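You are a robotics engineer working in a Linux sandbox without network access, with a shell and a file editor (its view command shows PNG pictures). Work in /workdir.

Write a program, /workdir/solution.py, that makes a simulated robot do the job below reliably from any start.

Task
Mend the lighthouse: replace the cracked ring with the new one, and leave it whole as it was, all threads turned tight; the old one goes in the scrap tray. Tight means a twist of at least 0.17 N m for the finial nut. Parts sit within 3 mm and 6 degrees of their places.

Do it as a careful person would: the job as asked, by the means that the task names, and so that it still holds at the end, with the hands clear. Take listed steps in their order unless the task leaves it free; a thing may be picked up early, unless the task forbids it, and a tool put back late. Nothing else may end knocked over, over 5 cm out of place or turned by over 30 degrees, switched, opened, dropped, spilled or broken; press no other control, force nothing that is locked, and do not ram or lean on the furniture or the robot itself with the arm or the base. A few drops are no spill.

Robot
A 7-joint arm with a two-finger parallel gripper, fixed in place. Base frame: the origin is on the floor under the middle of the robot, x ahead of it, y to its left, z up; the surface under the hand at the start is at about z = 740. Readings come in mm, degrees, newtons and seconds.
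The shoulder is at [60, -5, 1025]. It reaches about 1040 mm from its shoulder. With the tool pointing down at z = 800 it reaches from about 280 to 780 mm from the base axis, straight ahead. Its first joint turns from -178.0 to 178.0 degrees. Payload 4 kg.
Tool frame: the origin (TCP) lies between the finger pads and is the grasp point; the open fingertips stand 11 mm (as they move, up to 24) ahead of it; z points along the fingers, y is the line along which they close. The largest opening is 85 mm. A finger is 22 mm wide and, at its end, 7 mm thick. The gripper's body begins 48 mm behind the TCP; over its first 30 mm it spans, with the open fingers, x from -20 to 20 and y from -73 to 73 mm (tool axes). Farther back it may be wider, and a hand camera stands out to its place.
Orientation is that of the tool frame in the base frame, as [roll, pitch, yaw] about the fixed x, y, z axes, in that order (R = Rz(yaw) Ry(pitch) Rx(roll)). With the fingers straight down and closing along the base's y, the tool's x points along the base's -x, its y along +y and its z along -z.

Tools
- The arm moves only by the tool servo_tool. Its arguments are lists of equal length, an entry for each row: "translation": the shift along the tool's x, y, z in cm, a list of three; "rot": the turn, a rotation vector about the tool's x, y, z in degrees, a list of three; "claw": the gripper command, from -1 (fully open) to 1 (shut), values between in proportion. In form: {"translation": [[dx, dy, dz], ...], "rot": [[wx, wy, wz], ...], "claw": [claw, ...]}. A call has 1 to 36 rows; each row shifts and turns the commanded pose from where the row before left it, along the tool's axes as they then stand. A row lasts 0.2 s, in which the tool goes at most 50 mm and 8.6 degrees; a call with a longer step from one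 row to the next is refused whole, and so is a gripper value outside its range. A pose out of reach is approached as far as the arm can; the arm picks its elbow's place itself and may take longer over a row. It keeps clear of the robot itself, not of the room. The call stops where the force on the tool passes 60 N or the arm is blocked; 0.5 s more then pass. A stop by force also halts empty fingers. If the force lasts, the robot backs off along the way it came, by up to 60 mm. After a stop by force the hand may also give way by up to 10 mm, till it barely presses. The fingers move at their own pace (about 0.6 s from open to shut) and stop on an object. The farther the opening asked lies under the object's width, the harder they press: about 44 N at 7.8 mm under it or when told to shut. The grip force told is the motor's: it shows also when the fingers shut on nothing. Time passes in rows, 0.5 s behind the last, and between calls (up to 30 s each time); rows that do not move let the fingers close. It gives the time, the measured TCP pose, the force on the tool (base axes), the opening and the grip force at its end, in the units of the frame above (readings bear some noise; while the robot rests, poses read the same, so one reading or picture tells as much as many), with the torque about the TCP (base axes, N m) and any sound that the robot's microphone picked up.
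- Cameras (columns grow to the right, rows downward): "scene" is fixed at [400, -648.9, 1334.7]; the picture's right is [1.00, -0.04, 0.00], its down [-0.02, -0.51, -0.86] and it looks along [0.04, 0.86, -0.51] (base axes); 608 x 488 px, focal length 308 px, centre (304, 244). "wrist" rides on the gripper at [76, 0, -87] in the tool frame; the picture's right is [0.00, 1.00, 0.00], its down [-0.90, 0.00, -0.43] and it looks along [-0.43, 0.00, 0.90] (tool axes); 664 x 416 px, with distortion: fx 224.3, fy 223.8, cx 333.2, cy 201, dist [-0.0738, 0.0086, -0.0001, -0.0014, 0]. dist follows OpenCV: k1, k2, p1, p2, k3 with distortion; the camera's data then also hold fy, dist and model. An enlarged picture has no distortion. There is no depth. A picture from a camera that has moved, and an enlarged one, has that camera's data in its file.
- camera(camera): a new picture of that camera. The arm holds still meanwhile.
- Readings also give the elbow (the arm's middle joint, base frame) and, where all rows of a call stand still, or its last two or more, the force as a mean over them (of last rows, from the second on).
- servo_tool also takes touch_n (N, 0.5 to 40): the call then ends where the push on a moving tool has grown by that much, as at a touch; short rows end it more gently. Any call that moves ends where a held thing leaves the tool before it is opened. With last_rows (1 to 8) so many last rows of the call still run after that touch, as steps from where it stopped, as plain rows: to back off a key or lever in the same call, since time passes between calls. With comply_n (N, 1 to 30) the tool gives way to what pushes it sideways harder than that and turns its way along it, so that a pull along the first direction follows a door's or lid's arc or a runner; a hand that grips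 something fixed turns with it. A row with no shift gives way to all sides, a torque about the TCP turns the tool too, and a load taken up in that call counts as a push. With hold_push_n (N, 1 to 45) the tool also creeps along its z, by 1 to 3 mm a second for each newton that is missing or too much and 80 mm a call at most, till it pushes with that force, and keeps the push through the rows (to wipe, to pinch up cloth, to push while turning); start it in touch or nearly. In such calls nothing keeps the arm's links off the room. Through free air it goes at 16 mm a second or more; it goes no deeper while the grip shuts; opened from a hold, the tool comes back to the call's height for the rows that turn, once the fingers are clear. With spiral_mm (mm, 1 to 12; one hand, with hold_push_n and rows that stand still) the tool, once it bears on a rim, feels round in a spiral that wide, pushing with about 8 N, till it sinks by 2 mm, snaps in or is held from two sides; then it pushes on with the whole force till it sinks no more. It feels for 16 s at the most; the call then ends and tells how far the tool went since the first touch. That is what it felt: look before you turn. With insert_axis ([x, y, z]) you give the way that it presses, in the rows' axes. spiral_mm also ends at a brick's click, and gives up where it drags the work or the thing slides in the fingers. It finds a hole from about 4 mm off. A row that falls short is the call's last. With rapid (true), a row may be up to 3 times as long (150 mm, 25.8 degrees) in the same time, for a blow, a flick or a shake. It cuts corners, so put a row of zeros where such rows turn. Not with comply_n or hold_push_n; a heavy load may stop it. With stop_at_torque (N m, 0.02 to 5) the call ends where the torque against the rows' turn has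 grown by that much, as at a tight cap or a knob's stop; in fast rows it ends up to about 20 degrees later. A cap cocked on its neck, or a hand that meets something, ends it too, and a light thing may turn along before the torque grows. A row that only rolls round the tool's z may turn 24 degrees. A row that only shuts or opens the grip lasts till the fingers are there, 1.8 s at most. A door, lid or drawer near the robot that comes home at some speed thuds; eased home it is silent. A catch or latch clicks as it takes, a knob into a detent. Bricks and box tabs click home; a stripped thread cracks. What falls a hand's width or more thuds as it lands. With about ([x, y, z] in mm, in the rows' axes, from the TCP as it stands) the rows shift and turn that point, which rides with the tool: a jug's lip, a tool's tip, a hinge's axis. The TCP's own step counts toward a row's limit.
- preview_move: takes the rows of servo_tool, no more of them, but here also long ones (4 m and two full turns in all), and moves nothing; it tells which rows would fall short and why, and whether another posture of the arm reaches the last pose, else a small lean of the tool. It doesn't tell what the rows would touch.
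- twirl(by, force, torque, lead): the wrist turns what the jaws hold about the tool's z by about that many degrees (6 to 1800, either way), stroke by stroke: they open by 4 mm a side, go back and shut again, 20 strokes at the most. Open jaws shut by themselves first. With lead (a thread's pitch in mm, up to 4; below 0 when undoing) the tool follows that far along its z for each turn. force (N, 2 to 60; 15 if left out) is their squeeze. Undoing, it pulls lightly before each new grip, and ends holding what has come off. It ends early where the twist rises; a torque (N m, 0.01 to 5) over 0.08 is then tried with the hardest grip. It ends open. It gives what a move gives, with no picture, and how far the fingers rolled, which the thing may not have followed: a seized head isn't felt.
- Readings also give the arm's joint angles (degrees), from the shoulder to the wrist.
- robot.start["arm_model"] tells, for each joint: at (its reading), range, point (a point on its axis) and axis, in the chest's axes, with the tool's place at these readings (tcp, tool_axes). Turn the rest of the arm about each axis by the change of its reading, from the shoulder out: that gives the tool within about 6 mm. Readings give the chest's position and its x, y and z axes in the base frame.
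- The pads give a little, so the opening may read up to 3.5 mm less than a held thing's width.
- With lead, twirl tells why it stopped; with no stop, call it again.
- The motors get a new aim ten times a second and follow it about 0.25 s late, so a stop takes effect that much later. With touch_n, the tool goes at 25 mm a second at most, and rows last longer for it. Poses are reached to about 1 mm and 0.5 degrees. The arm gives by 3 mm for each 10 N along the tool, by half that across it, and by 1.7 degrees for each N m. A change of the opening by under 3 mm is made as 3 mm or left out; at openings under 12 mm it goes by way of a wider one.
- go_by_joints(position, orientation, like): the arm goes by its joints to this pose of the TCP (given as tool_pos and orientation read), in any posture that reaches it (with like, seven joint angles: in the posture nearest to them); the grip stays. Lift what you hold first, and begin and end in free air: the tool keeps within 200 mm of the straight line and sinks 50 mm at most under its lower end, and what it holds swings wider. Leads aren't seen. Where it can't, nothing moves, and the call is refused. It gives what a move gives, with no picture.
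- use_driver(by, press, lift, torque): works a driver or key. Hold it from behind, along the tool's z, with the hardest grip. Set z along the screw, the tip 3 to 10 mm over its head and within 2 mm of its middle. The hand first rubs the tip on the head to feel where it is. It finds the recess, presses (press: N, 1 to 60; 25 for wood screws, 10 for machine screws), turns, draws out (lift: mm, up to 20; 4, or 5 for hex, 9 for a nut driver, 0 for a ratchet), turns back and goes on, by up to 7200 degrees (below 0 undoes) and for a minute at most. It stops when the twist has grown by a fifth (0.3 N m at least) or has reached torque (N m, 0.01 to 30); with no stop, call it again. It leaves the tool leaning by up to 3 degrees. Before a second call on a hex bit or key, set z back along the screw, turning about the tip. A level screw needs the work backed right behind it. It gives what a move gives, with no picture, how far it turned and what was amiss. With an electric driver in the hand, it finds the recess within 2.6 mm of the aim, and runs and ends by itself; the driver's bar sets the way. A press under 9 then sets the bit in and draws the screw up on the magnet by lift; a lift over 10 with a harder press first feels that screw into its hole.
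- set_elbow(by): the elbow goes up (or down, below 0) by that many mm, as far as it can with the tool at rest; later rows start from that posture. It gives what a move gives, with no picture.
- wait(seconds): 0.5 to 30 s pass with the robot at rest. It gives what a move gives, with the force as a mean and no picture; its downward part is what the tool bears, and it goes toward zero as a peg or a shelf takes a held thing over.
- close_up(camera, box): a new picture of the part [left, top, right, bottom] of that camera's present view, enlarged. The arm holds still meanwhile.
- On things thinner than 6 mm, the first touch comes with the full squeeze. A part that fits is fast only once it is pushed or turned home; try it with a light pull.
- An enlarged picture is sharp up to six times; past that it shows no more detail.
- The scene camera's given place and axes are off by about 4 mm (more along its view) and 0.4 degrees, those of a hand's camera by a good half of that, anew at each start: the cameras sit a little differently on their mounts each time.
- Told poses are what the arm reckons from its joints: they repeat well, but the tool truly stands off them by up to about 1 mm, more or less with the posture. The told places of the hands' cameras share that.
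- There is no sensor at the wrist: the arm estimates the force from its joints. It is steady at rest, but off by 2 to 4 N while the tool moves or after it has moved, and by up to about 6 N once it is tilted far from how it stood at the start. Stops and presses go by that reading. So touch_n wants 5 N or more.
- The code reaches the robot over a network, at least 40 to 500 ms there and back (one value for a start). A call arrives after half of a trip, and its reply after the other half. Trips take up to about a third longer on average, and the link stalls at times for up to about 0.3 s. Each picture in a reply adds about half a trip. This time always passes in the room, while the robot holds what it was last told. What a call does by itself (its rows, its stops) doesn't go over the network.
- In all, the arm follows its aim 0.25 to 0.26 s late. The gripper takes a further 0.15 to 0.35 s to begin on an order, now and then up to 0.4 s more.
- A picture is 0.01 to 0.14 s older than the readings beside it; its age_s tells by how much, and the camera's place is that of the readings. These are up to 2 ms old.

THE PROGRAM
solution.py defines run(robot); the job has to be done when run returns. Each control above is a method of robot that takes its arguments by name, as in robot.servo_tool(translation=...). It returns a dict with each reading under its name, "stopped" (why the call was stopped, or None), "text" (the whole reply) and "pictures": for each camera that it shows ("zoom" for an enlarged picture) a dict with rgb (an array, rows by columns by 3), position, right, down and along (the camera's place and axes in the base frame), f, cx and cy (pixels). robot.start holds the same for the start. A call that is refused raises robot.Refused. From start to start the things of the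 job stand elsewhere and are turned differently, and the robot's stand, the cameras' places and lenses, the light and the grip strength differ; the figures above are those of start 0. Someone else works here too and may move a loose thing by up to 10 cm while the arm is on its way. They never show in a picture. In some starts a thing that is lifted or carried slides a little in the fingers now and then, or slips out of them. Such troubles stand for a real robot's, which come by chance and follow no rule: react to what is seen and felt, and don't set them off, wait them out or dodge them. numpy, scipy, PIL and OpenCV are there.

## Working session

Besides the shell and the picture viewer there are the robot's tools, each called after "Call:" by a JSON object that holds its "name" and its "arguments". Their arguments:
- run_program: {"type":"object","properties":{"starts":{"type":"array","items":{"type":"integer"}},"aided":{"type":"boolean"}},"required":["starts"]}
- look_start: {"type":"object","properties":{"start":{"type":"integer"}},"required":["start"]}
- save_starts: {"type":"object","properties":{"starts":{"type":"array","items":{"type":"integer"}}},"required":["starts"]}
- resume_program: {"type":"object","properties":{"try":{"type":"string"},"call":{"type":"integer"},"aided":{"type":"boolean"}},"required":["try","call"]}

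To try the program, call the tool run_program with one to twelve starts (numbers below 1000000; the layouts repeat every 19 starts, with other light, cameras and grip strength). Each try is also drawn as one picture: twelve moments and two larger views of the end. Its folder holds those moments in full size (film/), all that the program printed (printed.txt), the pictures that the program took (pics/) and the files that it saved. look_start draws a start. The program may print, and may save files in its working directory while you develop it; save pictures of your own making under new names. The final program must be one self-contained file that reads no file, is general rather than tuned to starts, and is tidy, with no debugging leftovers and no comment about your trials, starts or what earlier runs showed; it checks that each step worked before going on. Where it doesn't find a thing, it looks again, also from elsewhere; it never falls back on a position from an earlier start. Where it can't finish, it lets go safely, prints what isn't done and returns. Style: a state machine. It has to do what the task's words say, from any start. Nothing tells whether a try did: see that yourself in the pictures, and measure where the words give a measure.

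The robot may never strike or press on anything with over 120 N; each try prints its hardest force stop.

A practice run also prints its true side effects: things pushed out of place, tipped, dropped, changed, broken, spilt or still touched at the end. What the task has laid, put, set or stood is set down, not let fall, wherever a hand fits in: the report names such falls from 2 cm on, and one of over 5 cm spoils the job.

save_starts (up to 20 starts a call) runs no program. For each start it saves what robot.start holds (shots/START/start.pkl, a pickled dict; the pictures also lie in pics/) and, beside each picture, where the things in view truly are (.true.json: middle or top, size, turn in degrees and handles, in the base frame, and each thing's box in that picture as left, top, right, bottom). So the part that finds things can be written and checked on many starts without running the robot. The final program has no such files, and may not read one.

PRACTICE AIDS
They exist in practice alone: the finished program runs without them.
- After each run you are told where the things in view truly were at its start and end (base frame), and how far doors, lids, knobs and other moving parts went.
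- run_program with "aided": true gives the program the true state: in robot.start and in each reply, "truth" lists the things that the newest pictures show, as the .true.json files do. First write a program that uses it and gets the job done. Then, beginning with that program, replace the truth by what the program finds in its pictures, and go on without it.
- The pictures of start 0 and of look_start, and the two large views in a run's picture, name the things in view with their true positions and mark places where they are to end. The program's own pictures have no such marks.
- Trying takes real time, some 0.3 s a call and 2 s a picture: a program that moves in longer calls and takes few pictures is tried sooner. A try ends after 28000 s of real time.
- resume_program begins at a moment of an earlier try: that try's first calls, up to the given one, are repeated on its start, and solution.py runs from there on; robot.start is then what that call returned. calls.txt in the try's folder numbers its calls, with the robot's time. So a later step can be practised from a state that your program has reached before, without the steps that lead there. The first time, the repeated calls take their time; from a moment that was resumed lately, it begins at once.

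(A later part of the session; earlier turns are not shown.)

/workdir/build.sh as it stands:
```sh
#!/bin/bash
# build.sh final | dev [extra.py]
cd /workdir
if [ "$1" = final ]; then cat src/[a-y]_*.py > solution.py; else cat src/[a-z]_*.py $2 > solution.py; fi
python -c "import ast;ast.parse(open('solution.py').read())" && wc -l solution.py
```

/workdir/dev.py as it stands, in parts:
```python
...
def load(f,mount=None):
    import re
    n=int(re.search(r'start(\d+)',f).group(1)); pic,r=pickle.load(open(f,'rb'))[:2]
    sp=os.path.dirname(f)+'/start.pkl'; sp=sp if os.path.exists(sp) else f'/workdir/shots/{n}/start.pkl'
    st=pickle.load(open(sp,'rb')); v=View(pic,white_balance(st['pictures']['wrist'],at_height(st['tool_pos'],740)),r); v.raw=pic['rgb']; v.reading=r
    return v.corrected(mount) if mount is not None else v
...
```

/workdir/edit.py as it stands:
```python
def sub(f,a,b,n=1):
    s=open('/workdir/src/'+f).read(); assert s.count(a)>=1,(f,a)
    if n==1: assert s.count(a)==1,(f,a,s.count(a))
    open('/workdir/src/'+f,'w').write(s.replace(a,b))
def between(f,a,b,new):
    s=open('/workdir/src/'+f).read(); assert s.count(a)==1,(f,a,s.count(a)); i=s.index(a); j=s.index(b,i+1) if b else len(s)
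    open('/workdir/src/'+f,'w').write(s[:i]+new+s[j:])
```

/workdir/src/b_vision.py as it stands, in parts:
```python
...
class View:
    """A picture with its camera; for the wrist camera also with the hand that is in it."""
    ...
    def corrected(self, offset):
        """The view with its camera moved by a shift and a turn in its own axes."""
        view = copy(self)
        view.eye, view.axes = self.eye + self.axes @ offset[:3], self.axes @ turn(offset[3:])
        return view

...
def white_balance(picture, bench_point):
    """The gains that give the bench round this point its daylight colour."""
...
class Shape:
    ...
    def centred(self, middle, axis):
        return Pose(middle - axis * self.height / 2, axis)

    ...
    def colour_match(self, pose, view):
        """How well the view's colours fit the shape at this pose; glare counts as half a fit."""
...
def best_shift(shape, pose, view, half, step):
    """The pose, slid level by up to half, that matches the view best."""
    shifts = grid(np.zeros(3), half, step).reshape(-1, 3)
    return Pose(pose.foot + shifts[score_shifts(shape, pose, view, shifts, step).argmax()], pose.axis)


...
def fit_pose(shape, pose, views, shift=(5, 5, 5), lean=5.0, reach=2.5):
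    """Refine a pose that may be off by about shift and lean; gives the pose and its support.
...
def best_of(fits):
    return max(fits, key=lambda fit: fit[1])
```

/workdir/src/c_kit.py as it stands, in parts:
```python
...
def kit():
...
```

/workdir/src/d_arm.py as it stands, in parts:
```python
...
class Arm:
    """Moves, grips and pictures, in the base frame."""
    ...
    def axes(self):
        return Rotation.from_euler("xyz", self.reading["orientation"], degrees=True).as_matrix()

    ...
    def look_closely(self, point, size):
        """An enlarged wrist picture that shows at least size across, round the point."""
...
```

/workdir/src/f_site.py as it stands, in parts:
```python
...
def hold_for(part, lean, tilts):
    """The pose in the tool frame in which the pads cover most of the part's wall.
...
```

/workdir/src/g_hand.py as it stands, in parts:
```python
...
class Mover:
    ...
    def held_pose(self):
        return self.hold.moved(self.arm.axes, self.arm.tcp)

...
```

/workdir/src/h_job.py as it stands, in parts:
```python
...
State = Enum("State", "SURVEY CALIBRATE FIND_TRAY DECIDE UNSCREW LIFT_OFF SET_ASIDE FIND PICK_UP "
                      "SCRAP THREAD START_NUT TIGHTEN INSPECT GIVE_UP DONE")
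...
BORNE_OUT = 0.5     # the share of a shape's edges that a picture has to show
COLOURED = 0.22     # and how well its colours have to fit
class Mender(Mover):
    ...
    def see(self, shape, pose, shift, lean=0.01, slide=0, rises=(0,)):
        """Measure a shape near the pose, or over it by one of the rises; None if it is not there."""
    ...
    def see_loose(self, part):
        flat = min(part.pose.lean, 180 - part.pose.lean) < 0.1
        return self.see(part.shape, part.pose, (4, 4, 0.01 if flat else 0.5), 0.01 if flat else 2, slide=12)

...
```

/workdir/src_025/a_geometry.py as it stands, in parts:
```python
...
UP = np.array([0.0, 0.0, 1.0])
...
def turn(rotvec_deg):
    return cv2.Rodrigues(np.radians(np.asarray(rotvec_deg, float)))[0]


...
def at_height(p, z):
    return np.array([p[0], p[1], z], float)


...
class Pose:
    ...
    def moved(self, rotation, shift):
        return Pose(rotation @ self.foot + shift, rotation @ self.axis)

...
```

```bash
cd /workdir && grep -n -B12 -A6 "something is in the way" runs/026_start125/log.txt | cut -c1-210 | head -70
```

```text
38-== [112] t=364.2 lift_off lamp gallery  stack 4
39-   [117] see lamp gallery ok sup 0.99 col 0.92 foot [549.71 166.74 874.98] moved [0.03 0.62 0.94] err [-0.3  0.7  1.5] lean 0.1/0
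40-== [122] t=380.4 set_aside lamp gallery  stack 2
41-   plan set the lamp gallery down cost 5 (array([519.31, -38.45, 765.01]), 'heading 85 tilt 39')
42-      [126] servo_tool t=389.9 tcp [520.7, -38.3, 765.0] w 57.6 F [-0.6, -1.1, 0.7]: stopped in row 16: the force on the tool changed by as much as was ask
43-   [129] see lamp gallery ok sup 0.92 col 0.93 foot [520.51 -33.97 740.04] moved [-0.56 -0.26  0.  ] err [-0.5  0.   0.5] lean 0.0/0
44-== [130] t=392.5 lift_off narrow band  stack 2
45-   [135] see narrow band ok sup 1.00 col 1.00 foot [549.82 166.45 849.82] moved [0.15 0.33 1.78] err [-0.2  0.5  1.8] lean 0.0/0
46-== [141] t=410.5 set_aside narrow band  stack 1
47-   plan set the narrow band down cost 4 (array([438.65, 362.09, 768.71]), 'heading 135 tilt 39')
48-      [145] servo_tool t=417.9 tcp [438.9, 363.0, 797.1] w 41.3 F [0.4, -1.0, 0.8]: stopped in row 5: the force on the tool changed by as much as was aske
49-      [146] servo_tool t=419.1 tcp [439.1, 362.8, 796.7] w 41.3 F [0.7, -0.6, 0.6]: stopped in row 3: the force on the tool changed by as much as was aske
50:set_aside, narrow band: something is in the way
51-== [147] t=420.6 set_aside narrow band  stack 1
52-   [149] see narrow band ok sup 0.55 col 0.59 foot [434.13 367.28 812.36] moved [-0.65  0.96 -0.86] err [-5.   4.3 17.4] lean 0.4/29
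53-   plan set the narrow band down cost 34 (array([420.34,  99.28, 769.55]), 'heading 96 tilt 39')
54-      [154] servo_tool t=429.0 tcp [420.8, 100.0, 796.1] w 41.3 F [0.5, -2.5, 0.8]: stopped in row 7: the force on the tool changed by as much as was aske
55-      [155] servo_tool t=430.2 tcp [421.2, 99.8, 795.7] w 41.3 F [0.9, -1.5, 0.6]: stopped in row 3: the force on the tool changed by as much as was aske
56:set_aside, narrow band: something is in the way
57-== [156] t=431.6 set_aside narrow band  stack 1
58-   [158] see narrow band ok sup 0.55 col 0.80 foot [420.14 106.45 802.48] moved [-0.31 -0.09 -8.5 ] err [-1.   6.2  8.5] lean 1.4/24
59-   plan set the narrow band down cost 1 (array([360.37, 358.78, 778.17]), 'heading 151 tilt 38')
60-      [162] servo_tool t=439.8 tcp [360.7, 359.2, 795.2] w 41.3 F [1.6, -0.5, 0.0]: stopped in row 9: the force on the tool changed by as much as was aske
61-      [163] servo_tool t=441.0 tcp [361.1, 359.1, 794.7] w 41.3 F [1.5, -1.7, 0.3]: stopped in row 3: the force on the tool changed by as much as was aske
62:set_aside, narrow band: something is in the way
63-== [164] t=442.4 set_aside narrow band  stack 1
64-   [166] see narrow band ok sup 0.69 col 0.92 foot [355.5  361.16 790.52] moved [  0.42   0.3  -11.23] err [-3.6  2.  -2.5] lean 0.9/20
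65-   plan set the narrow band down cost 10 (array([424.25, -94.69, 789.41]), 'heading 76 tilt 38')
66-      [170] servo_tool t=453.4 tcp [426.1, -95.3, 793.2] w 41.3 F [0.8, -2.3, -0.5]: stopped in row 15: the force on the tool changed by as much as was ask
67-      [171] servo_tool t=454.9 tcp [425.7, -96.0, 787.6] w 41.3 F [-1.3, -0.9, -0.9]: stopped in row 4: the force on the tool changed by as much as was aske
68-   [174] see narrow band ok sup 0.86 col 1.00 foot [425.88 -90.39 740.04] moved [-0.43 -0.13  0.  ] err [-0.1  0.6  0. ] lean 0.0/0
```

```bash
cd /workdir && for s in 125 129; do grep -n -B8 -A8 "fell short of its" runs/026_start$s/log.txt | cut -c1-230; echo; done; grep -n -B6 -A14 "thread, new ring" runs/026_start130/log.txt | cut -c1-200
```

```text
110-   [299] see lamp gallery ok sup 1.00 col 0.48 foot [543.02 109.88 956.66] moved [-0.41 -0.13  0.81] err [ 0.  -0.1  1.2] lean 0.1/0
111-   [300] fit rod sup 0.97 col 1.00 foot [549.91 166.05 930.04] moved [-0.06  0.03 -0.  ] 
112-      [307] servo_tool t=646.0 tcp [550.1, 161.2, 898.6] w 57.6 F [0.1, -3.5, 0.9]: stopped in row 21: the force on the tool changed by as much as was ask
113-   [312] see lamp gallery ok sup 0.96 col 0.96 foot [550.2  166.23 875.2 ] moved [0.29 0.17 1.16] err [-0.8  0.2  1.7] lean 0.1/0
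114-   [313] see lantern glass ok sup 1.00 col 1.00 foot [550.03 166.1  883.99] moved [ 0.12  0.04 -0.05] err [-1.   0.1 -0. ] lean 0.2/0
115-== [313] t=650.5 pick_up lantern roof  stack 4
116-   plan take the lantern roof cost 30 (array([397.08, 260.5 , 766.34]), 'heading 109 tilt 39')
117-   [318] see lantern roof ok sup 1.00 col 0.99 foot [395.51 266.65 740.04] moved [0.28 0.61 0.  ] err [0.5 0.6 0. ] lean 0.0/0
118:pick_up, lantern roof: the hand fell short of its pose
119-== [326] t=667.8 find lantern roof  stack 4
120-   [331] part_guesses [([396.0, 267.0], 0.78), ([376.0, 167.0], 0.17), ([416.0, 175.0], 0.13), ([396.0, 267.0], 0.12)]
121-   [337] any_pose sup 0.98 col [0.94, 0.89] foot [394.78 265.91 739.85] axis [ 0. -0.  1.] err [-0.2 -0.1 -0.2] lean 0.2/0 9.0s
122-== [337] t=684.5 pick_up lantern roof  stack 4
123-   plan take the lantern roof cost 28 (array([396.67, 260.35, 766.34]), 'heading 109 tilt 39')
124-   [341] see lantern roof ok sup 0.99 col 1.00 foot [395.07 266.08 740.04] moved [0.27 0.2  0.  ] err [0.1 0.1 0. ] lean 0.0/0
125-== [348] t=709.9 thread lantern roof  stack 4
126-   [352] see lantern roof ok sup 0.92 col 0.93 foot [544.83 122.87 957.34] moved [-0.18  0.12  0.61] err [-0.3  0.7  0.3] lean 1.5/0

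75-   [228] see narrow band ok sup 0.93 col 1.00 foot [544.23 116.28 955.  ] moved [-0.28 -0.13 -0.21] err [-0.5  0.3 -0. ] lean 1.1/0
76-   [229] fit rod sup 0.96 col 1.00 foot [549.81 166.04 930.02] moved [-0.  -0.1 -0. ] 
77-      [239] servo_tool t=596.0 tcp [548.6, 160.7, 896.1] w 44.4 F [5.3, -0.2, -2.0]: stopped in row 23: the force on the tool changed by as much as was ask
78-      [240] servo_tool t=598.9 tcp [548.5, 160.6, 876.5] w 44.4 F [3.7, -2.3, 0.4]: stopped in row 9: the force on the tool changed by as much as was aske
79-   [246] see narrow band ok sup 0.96 col 0.85 foot [548.81 165.82 850.23] moved [-0.99 -0.22  2.21] err [-0.2 -0.1  2.2] lean 0.3/0
80-== [246] t=605.0 pick_up lamp gallery  stack 2
81-   plan take the lamp gallery cost 5 (array([548.14, -39.64, 764.77]), 'heading 86 tilt 39')
82-   [250] see lamp gallery ok sup 0.98 col 0.98 foot [548.35 -35.11 740.02] moved [-0.06  0.15  0.  ] err [-0.6 -0.1  0.5] lean 0.0/0
83:pick_up, lamp gallery: the hand fell short of its pose
84-== [253] t=617.9 find lamp gallery  stack 2
85-   [258] part_guesses [([548.0, -35.0], 0.7), ([548.0, -35.0], 0.27), ([585.0, 117.0], 0.22), ([587.0, 150.0], 0.21)]
86-   [264] any_pose sup 0.86 col [0.75, 0.74] foot [548.31 -35.23 740.63] axis [-0. -0.  1.] err [-0.7 -0.3  1.1] lean 0.3/0 19.0s
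87-== [264] t=636.4 pick_up lamp gallery  stack 2
88-   plan take the lamp gallery cost 8 (array([547.98, -39.68, 764.77]), 'heading 86 tilt 39')
89-   [268] see lamp gallery ok sup 0.90 col 1.00 foot [548.39 -35.16 740.02] moved [0.13 0.14 0.  ] err [-0.6 -0.2  0.5] lean 0.0/0
90-== [272] t=665.2 thread lamp gallery  stack 2
91-   [276] see lamp gallery ok sup 0.97 col 0.70 foot [544.44 115.41 955.8 ] moved [-0.57  0.    0.49] err [-0.6  0.5  0.3] lean 0.2/1

74-   plan take the new ring cost 21 (array([502.34, -16.07, 767.45]), 'heading 268 tilt 39')
75-      [189] set_elbow t=593.6 tcp [500.6, -16.0, 974.5] w 65.6 F [0.6, 0.5, 0.9]: out of reach, approached as far as the arm can: row 1
76-      [189] set_elbow [500.6, -16.0, 974.5] [37.3, 32.2, 24.3, 92.3, 25.7, 72.3, -118.4] -> [25.8, 31.0, 6.3, 91.9, 33.6, 76.4, -125.9] [257.8, 89.8, 1385.1]
77-   [191] see new ring ok sup 0.82 col 1.00 foot [502.57 -21.21 739.96] moved [0.45 0.8  0.  ] err [-0.4 -0.2 -0. ] lean 0.0/0
78-== [196] t=606.8 thread new ring  stack 0
79-      [197] servo_tool t=608.6 tcp [502.8, -14.7, 931.2] w 36.8 F [1.5, 0.6, -1.2]: heard: thud / stopped in row 5: the held thing left the tool; the commanded pose is 
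80:thread, new ring: it slipped out of the fingers
81-== [197] t=608.6 find new ring  stack 0
82-   [201] part_guesses [([506.0, 85.0], 0.65), ([769.0, -5.0], 0.24), ([799.0, 140.0], 0.23), ([789.0, 133.0], 0.23)]
83-   [207] any_pose sup 0.86 col [0.99, 0.98] foot [506.56  82.44 772.7 ] axis [-0.    0.33 -0.95] err [-1.5 -0.3  1.4] lean 161.0/162 8.8s
84-== [207] t=626.9 pick_up new ring  stack 0
85-   plan take the new ring cost 293 (array([505.31,  88.57, 768.38]), 'heading 104 tilt -20')
86-      [210] set_elbow t=645.6 tcp [505.4, 88.9, 973.0] w 64.6 F [0.3, -1.1, 1.0]: out of reach, approached as far as the arm can: row 1
87-      [210] set_elbow [505.4, 88.9, 973.0] [-7.4, 31.2, -49.4, 94.4, 44.9, 75.2, 48.4] -> [17.8, 23.2, -9.7, 95.5, 26.9, 64.4, 64.2] [218.1, 45.1, 1412.0]
88-   [212] see new ring ok sup 0.91 col 1.00 foot [507.15  82.88 771.85] moved [ 0.59  0.44 -0.05] err [-1.   0.   0.5] lean 161.5/162
89-== [219] t=661.7 set_aside new ring  stack 0
90-   plan set the new ring down cost 55 (array([402.59, 118.56, 769.79]), 'heading 111 tilt 52')
91-      [221] set_elbow t=668.0 tcp [403.8, 117.9, 819.3] w 48.6 F [0.1, 0.3, -0.6]: out of reach, approached as far as the arm can: row 1
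92-      [221] set_elbow [403.8, 117.9, 819.3] [-46.3, 64.6, -52.6, 106.0, 1.3, 50.8, 114.6] -> [-21.3, 49.9, -10.5, 107.1, -37.8, 62.2, 153.2] [357.0, -122.0, 1297.0]
93-      [224] servo_tool t=674.5 tcp [402.5, 117.7, 771.9] w 48.6 F [2.0, -2.1, 1.2]: stopped in row 14: the force on the tool changed by as much as was ask
94-      [225] servo_tool t=675.9 tcp [402.3, 117.8, 771.9] w 48.6 F [1.3, -2.1, 0.9]: stopped in row 2: the force on the tool changed by as much as was aske
--
106-   [246] see new ring ok sup 0.94 col 1.00 foot [429.8   16.9  739.96] moved [-0.47  1.46  0.  ] err [-0.2 -0.1 -0. ] lean 0.0/0
107-== [247] t=715.0 pick_up new ring  stack 0
108-   plan take the new ring cost 21 (array([432.16,  11.45, 767.45]), 'heading 113 tilt 39')
109-   [251] see new ring ok sup 0.81 col 1.00 foot [429.77  16.64 739.96] moved [-0.02 -0.25  0.  ] err [-0.2 -0.4 -0. ] lean 0.0/0
110-== [261] t=737.8 thread new ring  stack 0
111-      [262] servo_tool t=739.4 tcp [431.3, 11.6, 918.7] w 38.4 F [0.3, 1.2, -2.0]: stopped in row 4: the held thing left the tool; the commanded pose is 
112:thread, new ring: it slipped out of the fingers
113-== [262] t=739.4 find new ring  stack 0
114-   [266] part_guesses [([423.0, 12.0], 0.79), ([423.0, 12.0], 0.3), ([791.0, 134.0], 0.27), ([167.0, -316.0], 0.24)]
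115-   [272] any_pose sup 0.93 col [1.0, 1.0] foot [424.36  10.82 739.17] axis [0. 0. 1.] err [-0.6 -1.1 -0.8] lean 0.2/0 14.9s
116-== [272] t=761.5 pick_up new ring  stack 0
117-   plan take the new ring cost 29 (array([425.66,   5.06, 767.45]), 'heading 103 tilt 39')
118-   [276] see new ring ok sup 0.80 col 1.00 foot [424.47  12.23 739.96] moved [0.1  1.37 0.  ] err [-0.5  0.2 -0. ] lean 0.0/0
119-== [286] t=795.8 thread new ring  stack 0
120-   [290] see new ring ok sup 0.97 col 1.00 foot [549.42 167.51 957.95] moved [-0.14 -0.1   1.81] err [-0.6 -0.5  1.9] lean 0.3/0
121-   [291] fit rod sup 1.00 col 1.00 foot [550.03 215.41 929.96] moved [ 0.09 -0.04 -0.  ] 
122-      [298] servo_tool t=821.1 tcp [550.1, 209.5, 849.3] w 48.6 F [2.5, -0.5, 0.0]: stopped in row 2: the force on the tool changed by as much as was aske
123-      [299] servo_tool t=822.6 tcp [550.2, 209.5, 849.3] w 48.6 F [2.7, -0.8, 0.0]: stopped in row 3: the force on the tool changed by as much as was aske
124-   [305] see new ring ok sup 1.00 col 0.98 foot [550.75 214.98 826.43] moved [ 0.72 -0.44  4.47] err [ 0.7 -0.1  4.4] lean 0.6/0
125-== [305] t=830.0 pick_up narrow band  stack 1
126-   plan take the narrow band cost 6 (array([418.77, 393.5 , 768.15]), 'heading 149 tilt 39')
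```

```bash
cd /workdir && sed -n 314,330p runs/026_start125/calls.txt; echo; sed -n 246,272p runs/026_start129/calls.txt; ls runs/026_start129 | head -80 | tr '\n' ' '; ls runs/026_start125/pics | sed -n 1,200p | tr '\n' ' '; cat w6.py | head -40
```

```text
314 652.7 s servo_tool
315 653.6 s servo_tool
316 655.8 s servo_tool
317 657.7 s servo_tool
318 657.8 s close_up
319 658.8 s servo_tool
320 662.8 s servo_tool
321 663.7 s servo_tool
322 664.5 s servo_tool
323 665.3 s servo_tool
324 666.2 s servo_tool
325 667.0 s servo_tool
326 667.8 s servo_tool
327 668.6 s servo_tool
328 670.7 s servo_tool
329 673.3 s servo_tool
330 674.1 s servo_tool

246 605.3 s close_up
247 607.2 s servo_tool
248 609.9 s servo_tool
249 611.4 s servo_tool
250 611.7 s close_up
251 612.8 s servo_tool
252 617.0 s servo_tool
253 617.9 s servo_tool
254 618.8 s servo_tool
255 620.6 s servo_tool
256 623.7 s servo_tool
257 624.7 s servo_tool
258 624.9 s camera
259 629.4 s servo_tool
260 630.4 s servo_tool
261 630.6 s close_up
262 635.5 s servo_tool
263 636.4 s servo_tool
264 636.7 s close_up
265 652.1 s servo_tool
266 655.9 s servo_tool
267 656.9 s servo_tool
268 657.1 s close_up
269 658.2 s servo_tool
270 662.4 s servo_tool
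271 663.7 s servo_tool
272 665.2 s servo_tool
calls.txt film film.png log.txt pics printed.txt s000_survey.pkl s003_calibrate.pkl s027_find_tray.pkl s034_decide.pkl s034_find.pkl s044_decide.pkl s044_unscrew.pkl s079_set_aside.pkl s088_decide.pkl s088_lift_off.pkl s104_set_aside.pkl s113_decide.pkl s113_lift_off.pkl s123_set_aside.pkl s131_decide.pkl s131_lift_off.pkl s142_set_aside.pkl s150_decide.pkl s150_lift_off.pkl s161_scrap.pkl s176_decide.pkl s176_pick_up.pkl s190_thread.pkl s211_decide.pkl s211_pick_up.pkl s224_thread.pkl s246_decide.pkl s246_pick_up.pkl s253_find.pkl s264_decide.pkl s264_pick_up.pkl s272_thread.pkl s289_decide.pkl s289_pick_up.pkl s299_thread.pkl s319_decide.pkl s319_pick_up.pkl s327_start_nut.pkl s350_tighten.pkl s399_decide.pkl s399_inspect.pkl solution.py start.pkl v003.pkl v004.pkl v005.pkl v008.pkl v009.pkl v012.pkl v013.pkl v017.pkl v018.pkl v021.pkl v022.pkl v026.pkl v027.pkl v030.pkl v033.pkl v034.pkl v038.pkl v041.pkl v044.pkl v050.pkl v057.pkl v062.pkl v072.pkl v087.pkl v088.pkl v094.pkl v112.pkl v113.pkl v118.pkl v130.pkl v131.pkl 000_scene.json 000_scene.png 000_wrist.json 000_wrist.png 006_zoom.json 006_zoom.png 007_zoom.json 007_zoom.png 008_wrist.json 008_wrist.png 012_zoom.json 012_zoom.png 013_wrist.json 013_wrist.png 016_zoom.json 016_zoom.png 017_wrist.json 017_wrist.png 021_zoom.json 021_zoom.png 022_wrist.json 022_wrist.png 025_zoom.json 025_zoom.png 026_wrist.json 026_wrist.png 032_zoom.json 032_zoom.png 033_wrist.json 033_wrist.png 037_wrist.json 037_wrist.png 040_wrist.json 040_wrist.png 041_zoom.json 041_zoom.png 046_wrist.json 046_wrist.png 050_zoom.json 050_zoom.png 054_zoom.json 054_zoom.png 062_zoom.json 062_zoom.png 074_zoom.json 074_zoom.png 085_zoom.json 085_zoom.png 103_zoom.json 103_zoom.png 104_wrist.json 104_wrist.png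 111_zoom.json 111_zoom.png 128_zoom.json 128_zoom.png 129_wrist.json 129_wrist.png 134_zoom.json 134_zoom.png 148_zoom.json 148_zoom.png 149_wrist.json 149_wrist.png 154_zoom.json 154_zoom.png 168_wrist.json 168_wrist.png 169_zoom.json 169_zoom.png 177_wrist.json 177_wrist.png 178_zoom.json 178_zoom.png 186_wrist.json 186_wrist.png 187_zoom.json 187_zoom.png 195_zoom.json 195_zoom.png 196_wrist.json 196_wrist.png 202_zoom.json 202_zoom.png 213_zoom.json 213_zoom.png 217_zoom.json 217_zoom.png 226_wrist.json 226_wrist.png 227_zoom.json 227_zoom.png 236_zoom.json 236_zoom.png 239_wrist.json 239_wrist.png 240_zoom.json 240_zoom.png 244_zoom.json 244_zoom.png 253_zoom.json 253_zoom.png 255_zoom.json 255_zoom.png 272_zoom.json 272_zoom.png 277_zoom.json 277_zoom.png 288_zoom.json 288_zoom.png 289_zoom.json 289_zoom.png 308_zoom.json 308_zoom.png 312_zoom.json 312_zoom.png 327_zoom.json 327_zoom.png 328_zoom.json 328_zoom.png 340_zoom.json 340_zoom.png 341_zoom.json 341_zoom.png 346_zoom.json 346_zoom.png 360_wrist.json 360_wrist.png 363_zoom.json 363_zoom.png 366_zoom.json 366_zoom.png 370_zoom.json 370_zoom.png 382_zoom.json 382_zoom.png 383_zoom.json 383_zoom.png 393_zoom.json 393_zoom.png 397_zoom.json 397_zoom.png 408_zoom.json 408_zoom.png 409_zoom.json 409_zoom.png 425_zoom.json 425_zoom.png 433_zoom.json 433_zoom.png 444_zoom.json 444_zoom.png 450_zoom.json 450_zoom.png 456_zoom.json 456_zoom.png 466_zoom.json 466_zoom.png 480_zoom.json 480_zoom.png 483_zoom.json 483_zoom.png 486_wrist.json 486_wrist.png 487_zoom.json 487_zoom.png 488_zoom.json 488_zoom.png from dev import *
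import re
def logged(d,n):
    l=[x for x in open(f'runs/{d}/log.txt') if f'[{n}] any_pose' in x][0]
    m=re.search(r'foot \[(.*?)\] axis \[(.*?)\]',l); return Pose(np.array(m[1].split(),float),unit(np.array(m[2].split(),float)))
def crop(v,shape,q,r=45,size=400,text=''):
    im=show_matches(v,shape,q,0.6); c=v.project(shape.middle(q)); h=int(r*v.pixels_per_mm(q.foot))
    im=cv2.resize(cv2.getRectSubPix(im,(2*h,2*h),tuple(map(float,c))),(size,size)); cv2.putText(im,text,(5,20),0,.6,(0,255,255),2); return im
```

```bash
cd /workdir && cat > /tmp/r.py <<'E'
RESUME=[('026_start129',246),('026_start125',313)]
_rows1=Arm._rows
def _rows_v(arm,rows,**o):
    r=_rows1(arm,rows,**o)
    print('      [%d] rows %d sum %s aim(before) %s -> tcp %s ori %s F %s T %s q %s | %s'%(_N[0],len(rows),arm.aim[1]@np.array(rows)[:,0].sum(0),arm.aim[0],arm.tcp,arm.reading['orientation'],arm.reading['ft_force'],arm.reading['ft_torque'],arm.joints,' / '.join(l for l in arm.reading['text'].split('\n') if not l.startswith(('time_s','tool_pos','orient','ft_','width','grip','joint','elbow','chest')))[:300]))
    return r
Arm._rows=_rows_v
_c=[0]
def HOOK(m,name):
    _c[0]+=1
    if _c[0]>1 and name not in('decide','pick_up'): return State.DONE
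E
./build.sh dev /tmp/r.py
```

```text
1876 solution.py
```

Call:
{"name": "resume_program", "arguments": {"try": "026_start129", "call": 246, "aided": true}}

```text
start 129: the program ran to its end; ended at 617 s after 6 calls; force stops 0; side effects: none; picture: runs/027_start129/film.png
truly, at the start (base frame, mm): tower foot middle [550.0, 166.0, 783.0], turned -90.0 degrees; wide band middle [550.0, 166.0, 809.0], turned -90.0 degrees; ring middle [690.0, 46.0, 753.0], turned -9.0 degrees; narrow band middle [550.0, 166.0, 861.0], turned -90.0 degrees; lamp gallery middle [550.0, 166.0, 889.0], turned -90.0 degrees; lantern glass middle [550.0, 166.0, 897.0], turned -90.0 degrees; lantern roof middle [550.0, 166.0, 920.0], turned -90.0 degrees; finial nut middle [550.0, 166.0, 942.0], turned -90.0 degrees; cracked ring middle [550.0, 166.0, 835.0], turned -90.0 degrees; scrap tray top [566.0, 397.0, 744.0], turned -90.0 degrees
truly, at the end (base frame, mm): tower foot middle [550.0, 166.0, 783.0], turned -90.0 degrees; lamp gallery middle [549.0, -35.0, 755.0], turned -85.0 degrees; lantern glass middle [549.0, -36.0, 763.0], turned -85.0 degrees; lantern roof middle [394.0, 260.0, 750.0], turned -65.0 degrees; finial nut middle [395.0, 166.0, 752.0], turned 6.0 degrees; rock base middle [550.0, 150.0, 839.0], turned -90.0 degrees; leaflet middle [858.0, -52.0, 873.0], turned -87.0 degrees
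pick_up, lamp gallery: the hand fell short of its pose
END t=616.8 calls 252
```

Call:
{"name": "resume_program", "arguments": {"try": "026_start125", "call": 313, "aided": true}}

```text
start 125: the program ran to its end; ended at 656 s after 4 calls; force stops 0; side effects: none; picture: runs/028_start125/film.png
truly, at the start (base frame, mm): tower foot middle [550.0, 166.0, 783.0], turned -90.0 degrees; wide band middle [550.0, 166.0, 809.0], turned -90.0 degrees; ring middle [631.0, -45.0, 753.0], turned 168.0 degrees; narrow band middle [550.0, 166.0, 861.0], turned -90.0 degrees; lamp gallery middle [550.0, 166.0, 889.0], turned -90.0 degrees; lantern glass middle [550.0, 166.0, 897.0], turned -90.0 degrees; lantern roof middle [550.0, 166.0, 920.0], turned -90.0 degrees; finial nut middle [550.0, 166.0, 942.0], turned -90.0 degrees; cracked ring middle [550.0, 166.0, 835.0], turned -90.0 degrees; scrap tray top [605.0, 376.0, 744.0], turned -63.0 degrees
truly, at the end (base frame, mm): tower foot middle [550.0, 166.0, 783.0], turned -90.0 degrees; wide band middle [550.0, 167.0, 809.0], turned -90.0 degrees; ring middle [550.0, 165.0, 835.0], turned -174.0 degrees; lantern roof middle [395.0, 266.0, 750.0], turned -65.0 degrees; finial nut middle [394.0, 171.0, 752.0], turned 7.0 degrees; rock base middle [550.0, 150.0, 839.0], turned -90.0 degrees; leaflet middle [799.0, -147.0, 873.0], turned -93.0 degrees; scrap tray middle [605.0, 376.0, 751.0], turned -63.0 degrees
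pick_up, lamp gallery: it is no longer where it was
END t=656.1 calls 250
```

```bash
cd /workdir && cut -c1-420 runs/027_start129/log.txt; echo; cut -c1-300 runs/028_start125/log.txt
```

```text
== [246] t=605.3 pick_up lamp gallery  stack 2
   plan take the lamp gallery cost 5 (array([548.14, -39.64, 764.77]), 'heading 86 tilt 39')
      [247] rows 1 sum [0. 0. 0.] aim(before) [549.22 160.2  969.02] -> tcp [546.7 155.2 969.1] ori [-179.7, -39.1, 84.2] F [0.1, 0.1, -1.9] T [0.3, -0.04, 0.03] q [-10.2  30.7  -8.   94.2 -40.9  61.1 110. ] | mean force: [-0.04, 0.12, -1.78]
      [248] rows 9 sum [  -4.53 -199.78  -41.94] aim(before) [549.22 160.2  969.02] -> tcp [545.7 -44.1 926.8] ori [-179.8, -39.3, 86.1] F [1.0, -0.1, -1.3] T [0.17, 0.22, 0.13] q [-29.   40.5  -3.4  84.4 -34.9  75.4 127.5] | 
      [249] rows 4 sum [  -0.     -0.   -112.31] aim(before) [548.14 -39.64 927.09] -> tcp [545.5 -44.5 813.5] ori [-179.8, -39.4, 86.1] F [-1.5, 0.0, -1.6] T [0.27, -0.24, 0.11] q [-29.3  50.9  -3.7  88.5 -37.3  63.7 136.5] | 
   [250] see lamp gallery ok sup 0.99 col 0.99 foot [548.42 -34.93 740.02] moved [0.01 0.33 0.  ] err [-0.6  0.1  0.5] lean 0.0/0
      [251] rows 1 sum [0.01 0.33 0.  ] aim(before) [548.14 -39.64 814.77] -> tcp [545.4 -44.3 813.9] ori [-179.8, -39.2, 86.1] F [-1.5, 0.0, -1.4] T [0.26, -0.23, 0.11] q [-29.2  50.8  -3.7  88.6 -37.3  63.5 136.5] | 
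      [252] rows 17 sum [ -0.  -0. -50.] aim(before) [548.15 -39.31 814.77] -> tcp [544.5 -43.9 763.1] ori [-179.8, -39.3, 86.1] F [-1.0, 0.3, -0.9] T [0.15, -0.19, 0.15] q [-29.9  56.3  -4.8  88.8 -37.9  58.7 139.8] | 
pick_up, lamp gallery: the hand fell short of its pose
== [252] t=616.8 find lamp gallery  stack 2
END t=616.8 calls 252

== [246] t=650.9 pick_up lamp gallery  stack 2
   plan take the lamp gallery cost 5 (array([548.14, -39.64, 764.77]), 'heading 86 tilt 39')
      [247] rows 1 sum [0. 0. 0.] aim(before) [549.22 160.2  969.02] -> tcp [549.8 156.7 968.6] ori [179.5, -39.3, 84.0] F [1.0, -2.3, -0.2] T [0.22, 0.14, 0.07] q [ -7.7  30.3  -4.4  94.9 -43.5  61.  111.7] | mean force: [0.97, -2.26, -0.24]
      [248] rows 9 sum [  -4.53 -199.78  -42.07] aim(before) [549.22 160.2  969.02] -> tcp [546.9 -43.7 926.3] ori [179.6, -39.2, 86.3] F [0.3, -1.9, 0.6] T [0.18, 0.11, -0.06] q [-26.9  40.1   0.1  84.9 -37.   75.7 129.3] | 
      [249] rows 4 sum [  -0.     -0.   -112.19] aim(before) [548.14 -39.64 926.96] -> tcp [547.2 -43.1 814.3] ori [179.6, -39.2, 86.3] F [0.4, -2.6, -0.2] T [0.33, 0.15, 0.07] q [-27.3  50.5  -0.7  89.  -39.9  64.2 138.4] | 
   [250] see lamp gallery NO sup 0.00 col 0.00 foot [555.91 -47.26 740.02] moved [  7.5 -12.    0. ] err [   4.9 -213.3 -133.5] lean 0.0/0
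pick_up, lamp gallery: it is no longer where it was
== [250] t=656.1 find lamp gallery  stack 2
END t=656.1 calls 250
```

```bash
cd /workdir && cat > /tmp/drift.py <<'E'
import glob,pickle,sys,os,numpy as np
from scipy.spatial.transform import Rotation as R
np.set_printoptions(precision=1,suppress=True)
for d in sorted(glob.glob(sys.argv[1])):
    out=[]
    for f in sorted(glob.glob(d+'/s[0-9]*_decide.pkl')):
        n=os.path.basename(f)[1:4]
        if not os.path.exists(f'{d}/v{n}.pkl'): continue
        s=pickle.load(open(f,'rb')); r=pickle.load(open(f'{d}/v{n}.pkl','rb'))[1]
        a=s['arm']['aim']; ax=R.from_euler('xyz',r['orientation'],degrees=True).as_matrix()
        out.append('%s:%.1f/%.1f'%(n,np.linalg.norm(np.array(r['tool_pos'])-a[0]),np.degrees(R.from_matrix(a[1].T@ax).magnitude())))
    print(d[-8:],' '.join(out))
E
python /tmp/drift.py 'runs/026_*'
```

```text
start121 035:0.7/0.1 045:0.5/0.3 088:0.3/0.3 108:0.9/0.5 126:1.5/0.4 149:2.1/0.3 175:0.7/0.3 203:1.1/0.7 225:0.8/0.1 261:1.0/0.2 297:0.7/0.2 333:0.6/0.2
start122 033:1.2/0.3 043:0.5/0.1 087:0.7/0.2 105:1.0/0.2 126:1.0/0.2 149:1.0/0.1 175:1.4/0.4 207:1.0/0.3 234:1.1/0.4 272:1.4/0.4 304:2.5/0.1
start123 035:0.5/0.4 046:0.8/0.4 088:1.1/0.2 108:1.1/0.3 126:2.1/0.4 147:1.5/0.5 174:0.8/0.3 205:1.2/0.2 236:2.9/0.3 256:1.3/0.3 286:0.8/0.2 319:0.6/0.3
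start124 035:0.5/0.2 047:0.4/0.4 099:0.7/0.3 119:1.2/0.4 138:1.5/0.2 162:1.2/0.3 193:0.8/0.3 226:3.1/0.5 259:1.7/0.3 293:2.3/0.4 326:2.7/0.4
start125 035:0.7/0.3 045:0.6/0.3 089:1.2/0.1 112:0.5/0.1 130:1.3/0.1 175:1.2/0.3 191:0.5/0.4 216:0.6/0.1 247:3.3/0.3 281:4.3/0.6 313:5.0/0.5 337:1.9/0.1 363:0.7/0.1
start126 034:0.3/0.1 045:0.6/0.2 087:0.8/0.1 106:0.8/0.3 129:0.9/0.2 147:0.5/0.4 174:1.1/0.2 189:0.5/0.2 223:2.2/0.3 252:2.7/0.4 285:3.5/0.1 312:3.8/0.3
start127 034:1.1/0.3 045:0.4/0.2 090:0.7/0.1 112:0.5/0.2 131:0.4/0.2 154:1.7/0.1 181:1.5/0.3 207:1.2/0.4 239:2.3/0.2 271:2.7/0.4 306:3.2/0.1
start128 035:1.1/0.2 045:1.4/0.1 087:1.1/0.1 105:0.5/0.3 123:0.8/0.2 141:0.6/0.3 170:1.7/0.4 203:0.3/0.6 228:1.5/0.3 265:1.9/0.2 292:0.8/0.4
start129 034:0.9/0.0 044:1.6/0.4 088:0.5/0.3 113:0.7/0.1 131:1.5/0.2 150:1.9/0.3 176:2.6/0.2 211:5.0/0.2 246:5.6/0.4 264:1.5/0.2 289:1.7/0.4 319:1.1/0.2
start130 034:0.6/0.2 054:1.3/0.4 095:0.7/0.4 120:0.6/0.2 136:0.9/0.2 158:0.7/0.1 186:1.8/0.3 207:0.3/0.2 229:0.9/0.1 247:0.4/0.1 272:0.4/0.1 305:1.5/0.4 334:0.5/0.2 364:1.4/0.4 390:0.3/0.2
start131 035:0.9/0.3 046:1.2/0.3 093:0.9/0.2 112:0.9/0.2 133:1.2/0.4 156:1.2/0.4 187:1.1/0.3 202:0.4/0.5 233:1.9/0.2 268:1.9/0.1 309:2.1/0.3 337:2.6/0.2
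start132 033:0.7/0.3 043:1.2/0.2 081:1.2/0.4 104:1.1/0.3 127:1.4/0.1 145:0.8/0.3 170:1.8/0.4 203:2.1/0.4 223:0.1/0.1 254:2.0/0.1 286:0.9/0.3 314:1.0/0.4
```

```bash
cd /workdir && grep -rh "commanded pose is" runs/00*/printed.txt runs/01[0-4]*/*.txt 2>/dev/null | sed 's/.*stopped/stopped/' | sed 's/[0-9]\+/N/g' | cut -c1-300 | sort | uniq -c | sort -rn | head; python - <<'E'
import glob,pickle
seen=set()
for f in glob.glob('/workdir/runs/026_start129/v*.pkl')[:10]:
    r=pickle.load(open(f,'rb'))[1]
    print(r['text'][-300:].replace('\n',' | ')); break
E
grep -rh "as much as was asked" runs/*/printed.txt | head -3 | cut -c1-400
```

```text
      2 stopped in row N: the held thing left the tool; the commanded pose is now the measured one
orque: [0.07, -0.03, -0.05] | width: 39.6 | grip_force: 0.1 | joint angles: [4.7, 33.8, -29.8, 118.0, 28.7, 35.2, 123.0] | elbow: [291.0, 12.9, 1375.9] | joints allow a turn about the tool's z of: [360.0, -90.0] | chest position: [0.1, 0.1, 1024.8] | chest axes: [[1.0, 0.0, 0.0], [0.0, 1.0, 0.0], [0.0, 0.0, 1.0]]
put finial nut |t 237.3 [450.4, 340.3, 766.6] [-180.0, 0.0, 24.2] F [-0.5, 0.1, -0.2] T [-0.15, 0.0, 0.16] w 24.8 22.9 stopped in row 8: the force on the tool changed by as much as was asked; the commanded pose now lies on the row's line, as far along as the tool got
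put lantern roof |t 255.4 [449.6, 260.5, 762.9] [179.9, 0.0, 23.7] F [-0.4, 0.3, -1.1] T [-0.06, 0.02, 0.17] w 44.0 16.7 stopped in row 7: the force on the tool changed by as much as was asked; the commanded pose now lies on the row's line, as far along as the tool got
put lamp gallery |t 275.5 [451.1, 169.9, 763.1] [179.8, 0.2, 23.9] F [-0.3, -0.1, 0.6] T [-0.03, 0.06, 0.1] w 58.1 17.2 stopped in row 8: the force on the tool changed by as much as was asked; the commanded pose now lies on the row's line, as far along as the tool got
```

```bash
cd /workdir && python - <<'E'
import cv2,pickle,numpy as np
ims=[]
for n in (135,148,149,158,166,174):
    pic,r,m,T=pickle.load(open(f'runs/026_start125/v{n:03d}.pkl','rb'))
    im=cv2.resize(np.asarray(pic['rgb'])[:,:,::-1].copy(),(420,420)); t=T['narrow band']
    cv2.putText(im,f"{n} w{r['width']} tilt{t.get('tilt')}",(5,20),0,.6,(0,255,255),2); ims.append(im); print(n,r['tool_pos'],r['width'],r['grip_force'],t.get('centre'),t.get('tilt'))
cv2.imwrite('/tmp/a.png',np.vstack([np.hstack(ims[:3]),np.hstack(ims[3:])]))
E
sed -n 133,147p runs/026_start125/calls.txt
```

```text
135 [549.6, 160.9, 920.3] 61.6 0.0 [550.0, 166.0, 861.0] 0
148 [438.7, 362.3, 841.9] 41.3 18.5 [439.0, 363.0, 808.0] 29
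149 [438.7, 362.3, 841.9] 41.3 18.5 [439.0, 363.0, 808.0] 29
158 [421.0, 99.7, 840.5] 41.3 19.1 [421.0, 100.0, 807.0] 24
166 [360.7, 358.6, 839.9] 41.3 18.6 [359.0, 359.0, 806.0] 20
174 [425.4, -95.1, 832.6] 61.1 0.0 [426.0, -91.0, 753.0] 0
133 398.0 s servo_tool
134 398.8 s servo_tool
135 398.9 s close_up
136 400.3 s servo_tool
137 401.9 s servo_tool
138 402.8 s servo_tool
139 403.6 s servo_tool
140 405.4 s servo_tool
141 410.5 s servo_tool
142 413.4 s servo_tool
143 415.2 s servo_tool
144 416.2 s servo_tool
145 417.9 s servo_tool
146 419.1 s servo_tool
147 420.6 s servo_tool
```

View /tmp/a.png

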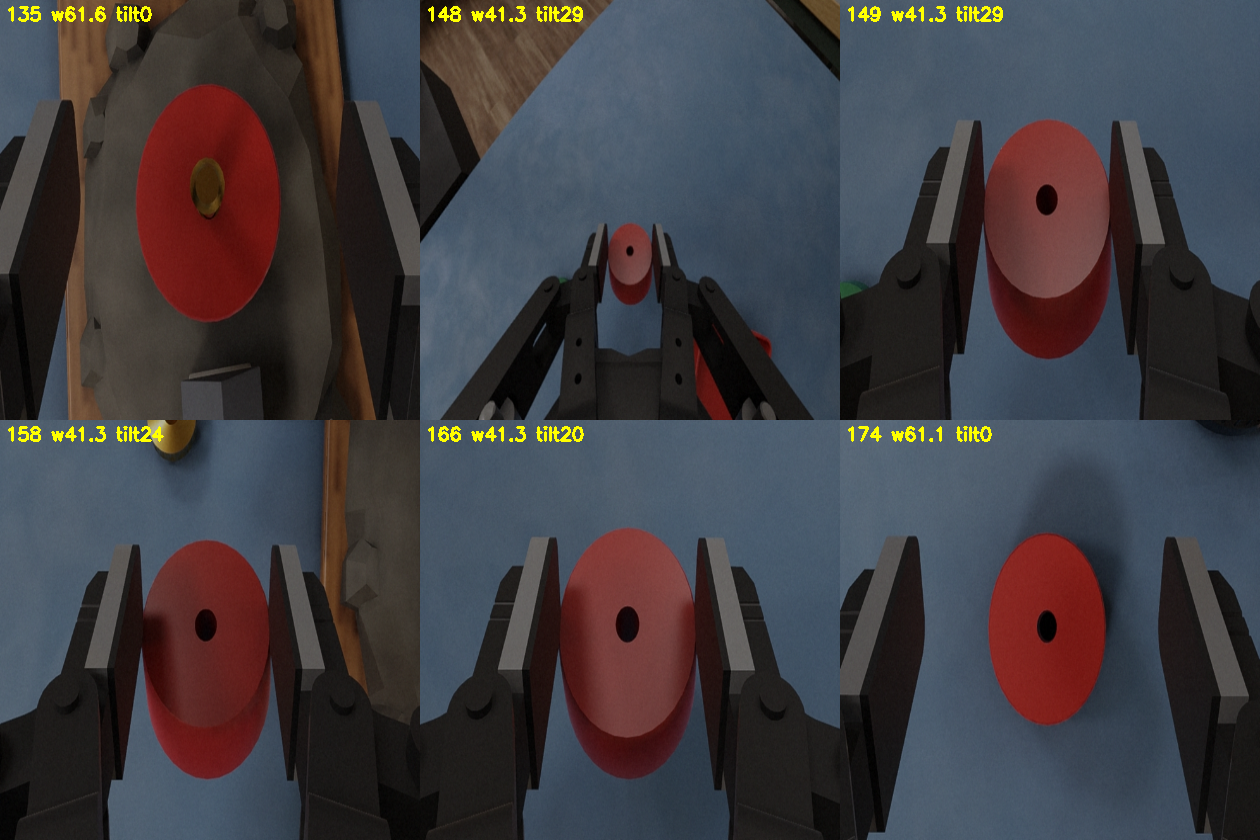

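```bash
cd /workdir && python - <<'E'
from edit import *
f='h_job.py'
between(f,"    def see(self, shape, pose, shift","    def see_loose(",'''    def see(self, shape, pose, shift, lean=0.01, slide=0, rises=(0,), swings=(0,)):
        """Measure a shape near the pose; None if it is not there.

        The search begins at each of the rises over the pose and swings about the fingers' line.
        """
        middle, line = shape.middle(pose), self.arm.axes[:, 1]
        view = self.arm.look_closely(middle, 2 * shape.radius + 2 * slide + 28)
        starts = [shape.centred(middle + rise * UP, turn(swing * line) @ pose.axis)
                  for rise, swing in product(rises, swings)]
        pose, support = best_of(fit_pose(shape, best_shift(shape, start, view, slide, 1.5), [view], shift, lean)
                                for start in starts)
        coloured = self.hold or shape.colour_match(pose, view) > COLOURED
        return pose if support > BORNE_OUT and coloured else None

    def see_hold(self):
        """Measure how the part sits in the fingers, and tell if it shows; a retry searches farther."""
        arm, part = self.arm, self.part
        if part is self.nut:
            search = dict(shift=(0.7, 0.7, 3), lean=2, rises=(0, -4, -8))
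        elif self.attempt:
            search = dict(shift=(3, 3, 3), lean=4, slide=9, rises=(0, -6, -12, -18), swings=range(-36, 37, 12))
        else:
            search = dict(shift=(3, 3, 3), lean=2, slide=3, rises=(0, -4, -8))
        held = self.see(part.shape, self.held_pose(), **search)
        if held:
            self.hold = held.moved(arm.axes.T, -arm.tcp @ arm.axes)
        return held is not None

''')
E
cat dev.py; cat > w10.py <<'E'
from dev import *
import re,glob,time
parts={p.name:p for p in kit()}
rows=[]
for d in sorted(glob.glob('runs/026_*'))[:12]:
    L=open(d+'/log.txt').read().split('\n'); state=None; first=False
    for l in L:
        if l.startswith('=='): state=l.split()[3]; first=True; continue
        m=re.match(r'\s+\[(\d+)\] see (.*?) (ok|NO) sup (\S+)',l)
        if not m: continue
        n=int(m[1]); want=(state=='thread' and first) or (d.endswith('125') and n in(149,158,166)); first=False
        if not want or (not d.endswith(('125','121','130'))): continue
        part=parts[m[2]]; shape=part.shape
        pic,r,mount,T=pickle.load(open(f'{d}/v{n:03d}.pkl','rb')); t=T[{'new ring':'ring'}.get(part.name,part.name)]
        st=pickle.load(open(d+'/start.pkl','rb')); gains=white_balance(st['pictures']['wrist'],at_height(st['tool_pos'],740))
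        view=View(pic,gains,r).corrected(mount); tcp,axes,_=view.hand
        pose=hold_for(part,39,[39])[0].moved(axes,tcp); middle=shape.middle(pose); out=[]
        for lean,slide,rises,swings in ((2,3,(0,-4,-8),(0,)),(4,9,(0,-6,-12,-18),range(-36,37,12))):
            t0=time.time()
            starts=[shape.centred(middle+a*UP,turn(s*axes[:,1])@pose.axis) for a,s in product(rises,swings)]
            p,s=best_of(fit_pose(shape,best_shift(shape,q,view,slide,1.5),[view],(3,3,3),lean) for q in starts)
            out.append('sup %.2f err %s lean %.1f %.1fs'%(s,(shape.middle(p)-t['centre']).round(1),p.lean,time.time()-t0))
        print(d[-3:],n,part.name[:12],t.get('tilt'),' | '.join(out))
E
python w10.py
```

```text
import glob,pickle,json,sys,os,time
for _f in sorted(glob.glob('/workdir/src/[a-y]_*.py')): exec(compile(open(_f).read(),_f,'exec'))
from mont import tile
np.set_printoptions(suppress=True,precision=2,linewidth=160)
def load(f,mount=None):
    import re
    n=int(re.search(r'start(\d+)',f).group(1)); pic,r=pickle.load(open(f,'rb'))[:2]
    sp=os.path.dirname(f)+'/start.pkl'; sp=sp if os.path.exists(sp) else f'/workdir/shots/{n}/start.pkl'
    st=pickle.load(open(sp,'rb')); v=View(pic,white_balance(st['pictures']['wrist'],at_height(st['tool_pos'],740)),r); v.raw=pic['rgb']; v.reading=r
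    return v.corrected(mount) if mount is not None else v
def draw(view,shape=None,pose=None,im=None,col=(0,255,255),text=None):
    im=np.clip(view.rgb,0,255).astype('u1')[:,:,::-1].copy() if im is None else im
    if shape is not None:
        p,t=shape.edges(pose,view); p=p[view.sees(p,0.6)]
        for u in view.project(p): cv2.circle(im,tuple(np.round(u*16).astype(int)),16,col,-1,cv2.LINE_AA,4)
    if text: cv2.putText(im,text,(5,20),0,.6,(0,255,255),2)
    return im
STARTS=list(range(19))+list(range(100,140))
def start_of(n):
    s=pickle.load(open(f'/workdir/shots/{n}/start.pkl','rb')); T={}
    for c in('scene','wrist'):
        for t in json.load(open(f'/workdir/shots/{n}/pics/000_{c}.true.json'))['things']: T[t['name']]=t
    return s,T
def loadv(f):
    pic,r,mount,T=pickle.load(open(f,'rb')); st=pickle.load(open(os.path.dirname(f)+'/start.pkl','rb'))
    v=View(pic,white_balance(st['pictures']['wrist'],at_height(st['tool_pos'],740)),r).corrected(mount); v.raw=pic['rgb']; v.reading=r; v.T=T
    return v
def show_matches(view,shape,pose,reach=0.5,text=None):
    im=np.clip(view.rgb,0,255).astype('u1')[:,:,::-1].copy()
    m=match_edges(shape,pose,view,reach); miss=m.misses(view,m.points); noise=max(reach/4,0.5/m.scale)
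    for u,w,e in zip(view.project(m.points),m.weights,miss):
        col=(0,255,0) if (w>0.2 and abs(e)<2*noise) else ((0,200,255) if w>0.2 else (0,0,255))
        cv2.circle(im,tuple(np.round(u*16).astype(int)),24,col,-1,cv2.LINE_AA,4)
    if text: cv2.putText(im,text,(5,20),0,.6,(0,255,255),2)
    return im
def last_views(d,n,k=2):
    fs=sorted(glob.glob(f'runs/{d}/v*.pkl')); i=fs.index(f'runs/{d}/v%03d.pkl'%n); return [loadv(x) for x in fs[i-k+1:i+1]]
121 189 new ring 0 sup 0.95 err [-0.7  1.6  1.7] lean 0.6 0.1s | sup 0.94 err [-0.7  1.6  1.8] lean 0.7 0.8s
121 243 narrow band 0 sup 0.88 err [-0.1  1.4  0.7] lean 0.3 0.0s | sup 0.89 err [-0.1  1.4  0.7] lean 0.3 0.8s
121 280 lamp gallery 0 sup 0.94 err [-0.7  0.8  1. ] lean 0.3 0.1s | sup 0.94 err [-0.7  0.8  1. ] lean 0.3 1.1s
121 317 lantern roof 0 sup 0.97 err [-0.8  1.8  0.9] lean 1.3 0.1s | sup 0.97 err [-0.8  1.8  0.9] lean 1.4 0.7s
125 149 narrow band 29 sup 0.56 err [-5.1  4.4 10. ] lean 0.5 0.1s | sup 0.99 err [-0.3  0.1 -1.5] lean 28.4 0.8s
125 158 narrow band 24 sup 0.56 err [-1.2  5.9 19.3] lean 0.3 0.1s | sup 1.00 err [-0.4  0.6 -1.9] lean 24.1 0.8s
125 166 narrow band 20 sup 0.54 err [-3.7  2.1 10.1] lean 0.0 0.1s | sup 0.88 err [ 0.7 -0.3  0.9] lean 22.5 0.8s
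125 229 new ring 0 sup 0.97 err [-0.   0.1  0.8] lean 0.9 0.1s | sup 0.95 err [-0.1  0.1  0.8] lean 0.7 0.8s
125 262 narrow band 0 sup 0.83 err [-0.5  0.2 -1.7] lean 0.3 0.1s | sup 0.85 err [-0.5  0.1 -1.1] lean 0.6 0.8s
125 299 lamp gallery 0 sup 1.00 err [ 0.  -0.1  1.2] lean 0.1 0.1s | sup 1.00 err [ 0.  -0.1  1.2] lean 0.1 1.1s
125 352 lantern roof 0 sup 0.93 err [-0.3  0.8  0.3] lean 0.9 0.1s | sup 0.92 err [-0.3  0.7  0.3] lean 1.6 0.7s
130 290 new ring 0 sup 0.97 err [-0.6 -0.5  1.9] lean 0.3 0.0s | sup 0.97 err [-0.6 -0.5  1.9] lean 0.3 0.7s
130 320 narrow band 0 sup 0.88 err [ 0.1 -0.2 -0.4] lean 0.9 0.0s | sup 0.90 err [0.2 1.  0.4] lean 7.4 0.7s
130 347 lamp gallery 0 sup 0.93 err [-0.5  0.2  1.1] lean 0.4 0.1s | sup 0.93 err [-0.5  0.2  1.1] lean 0.4 1.0s
130 379 lantern roof 0 sup 0.89 err [ 0.5 -0.6  0.1] lean 1.3 0.1s | sup 0.91 err [ 0.3 -0.4 -0.2] lean 1.8 0.7s
```

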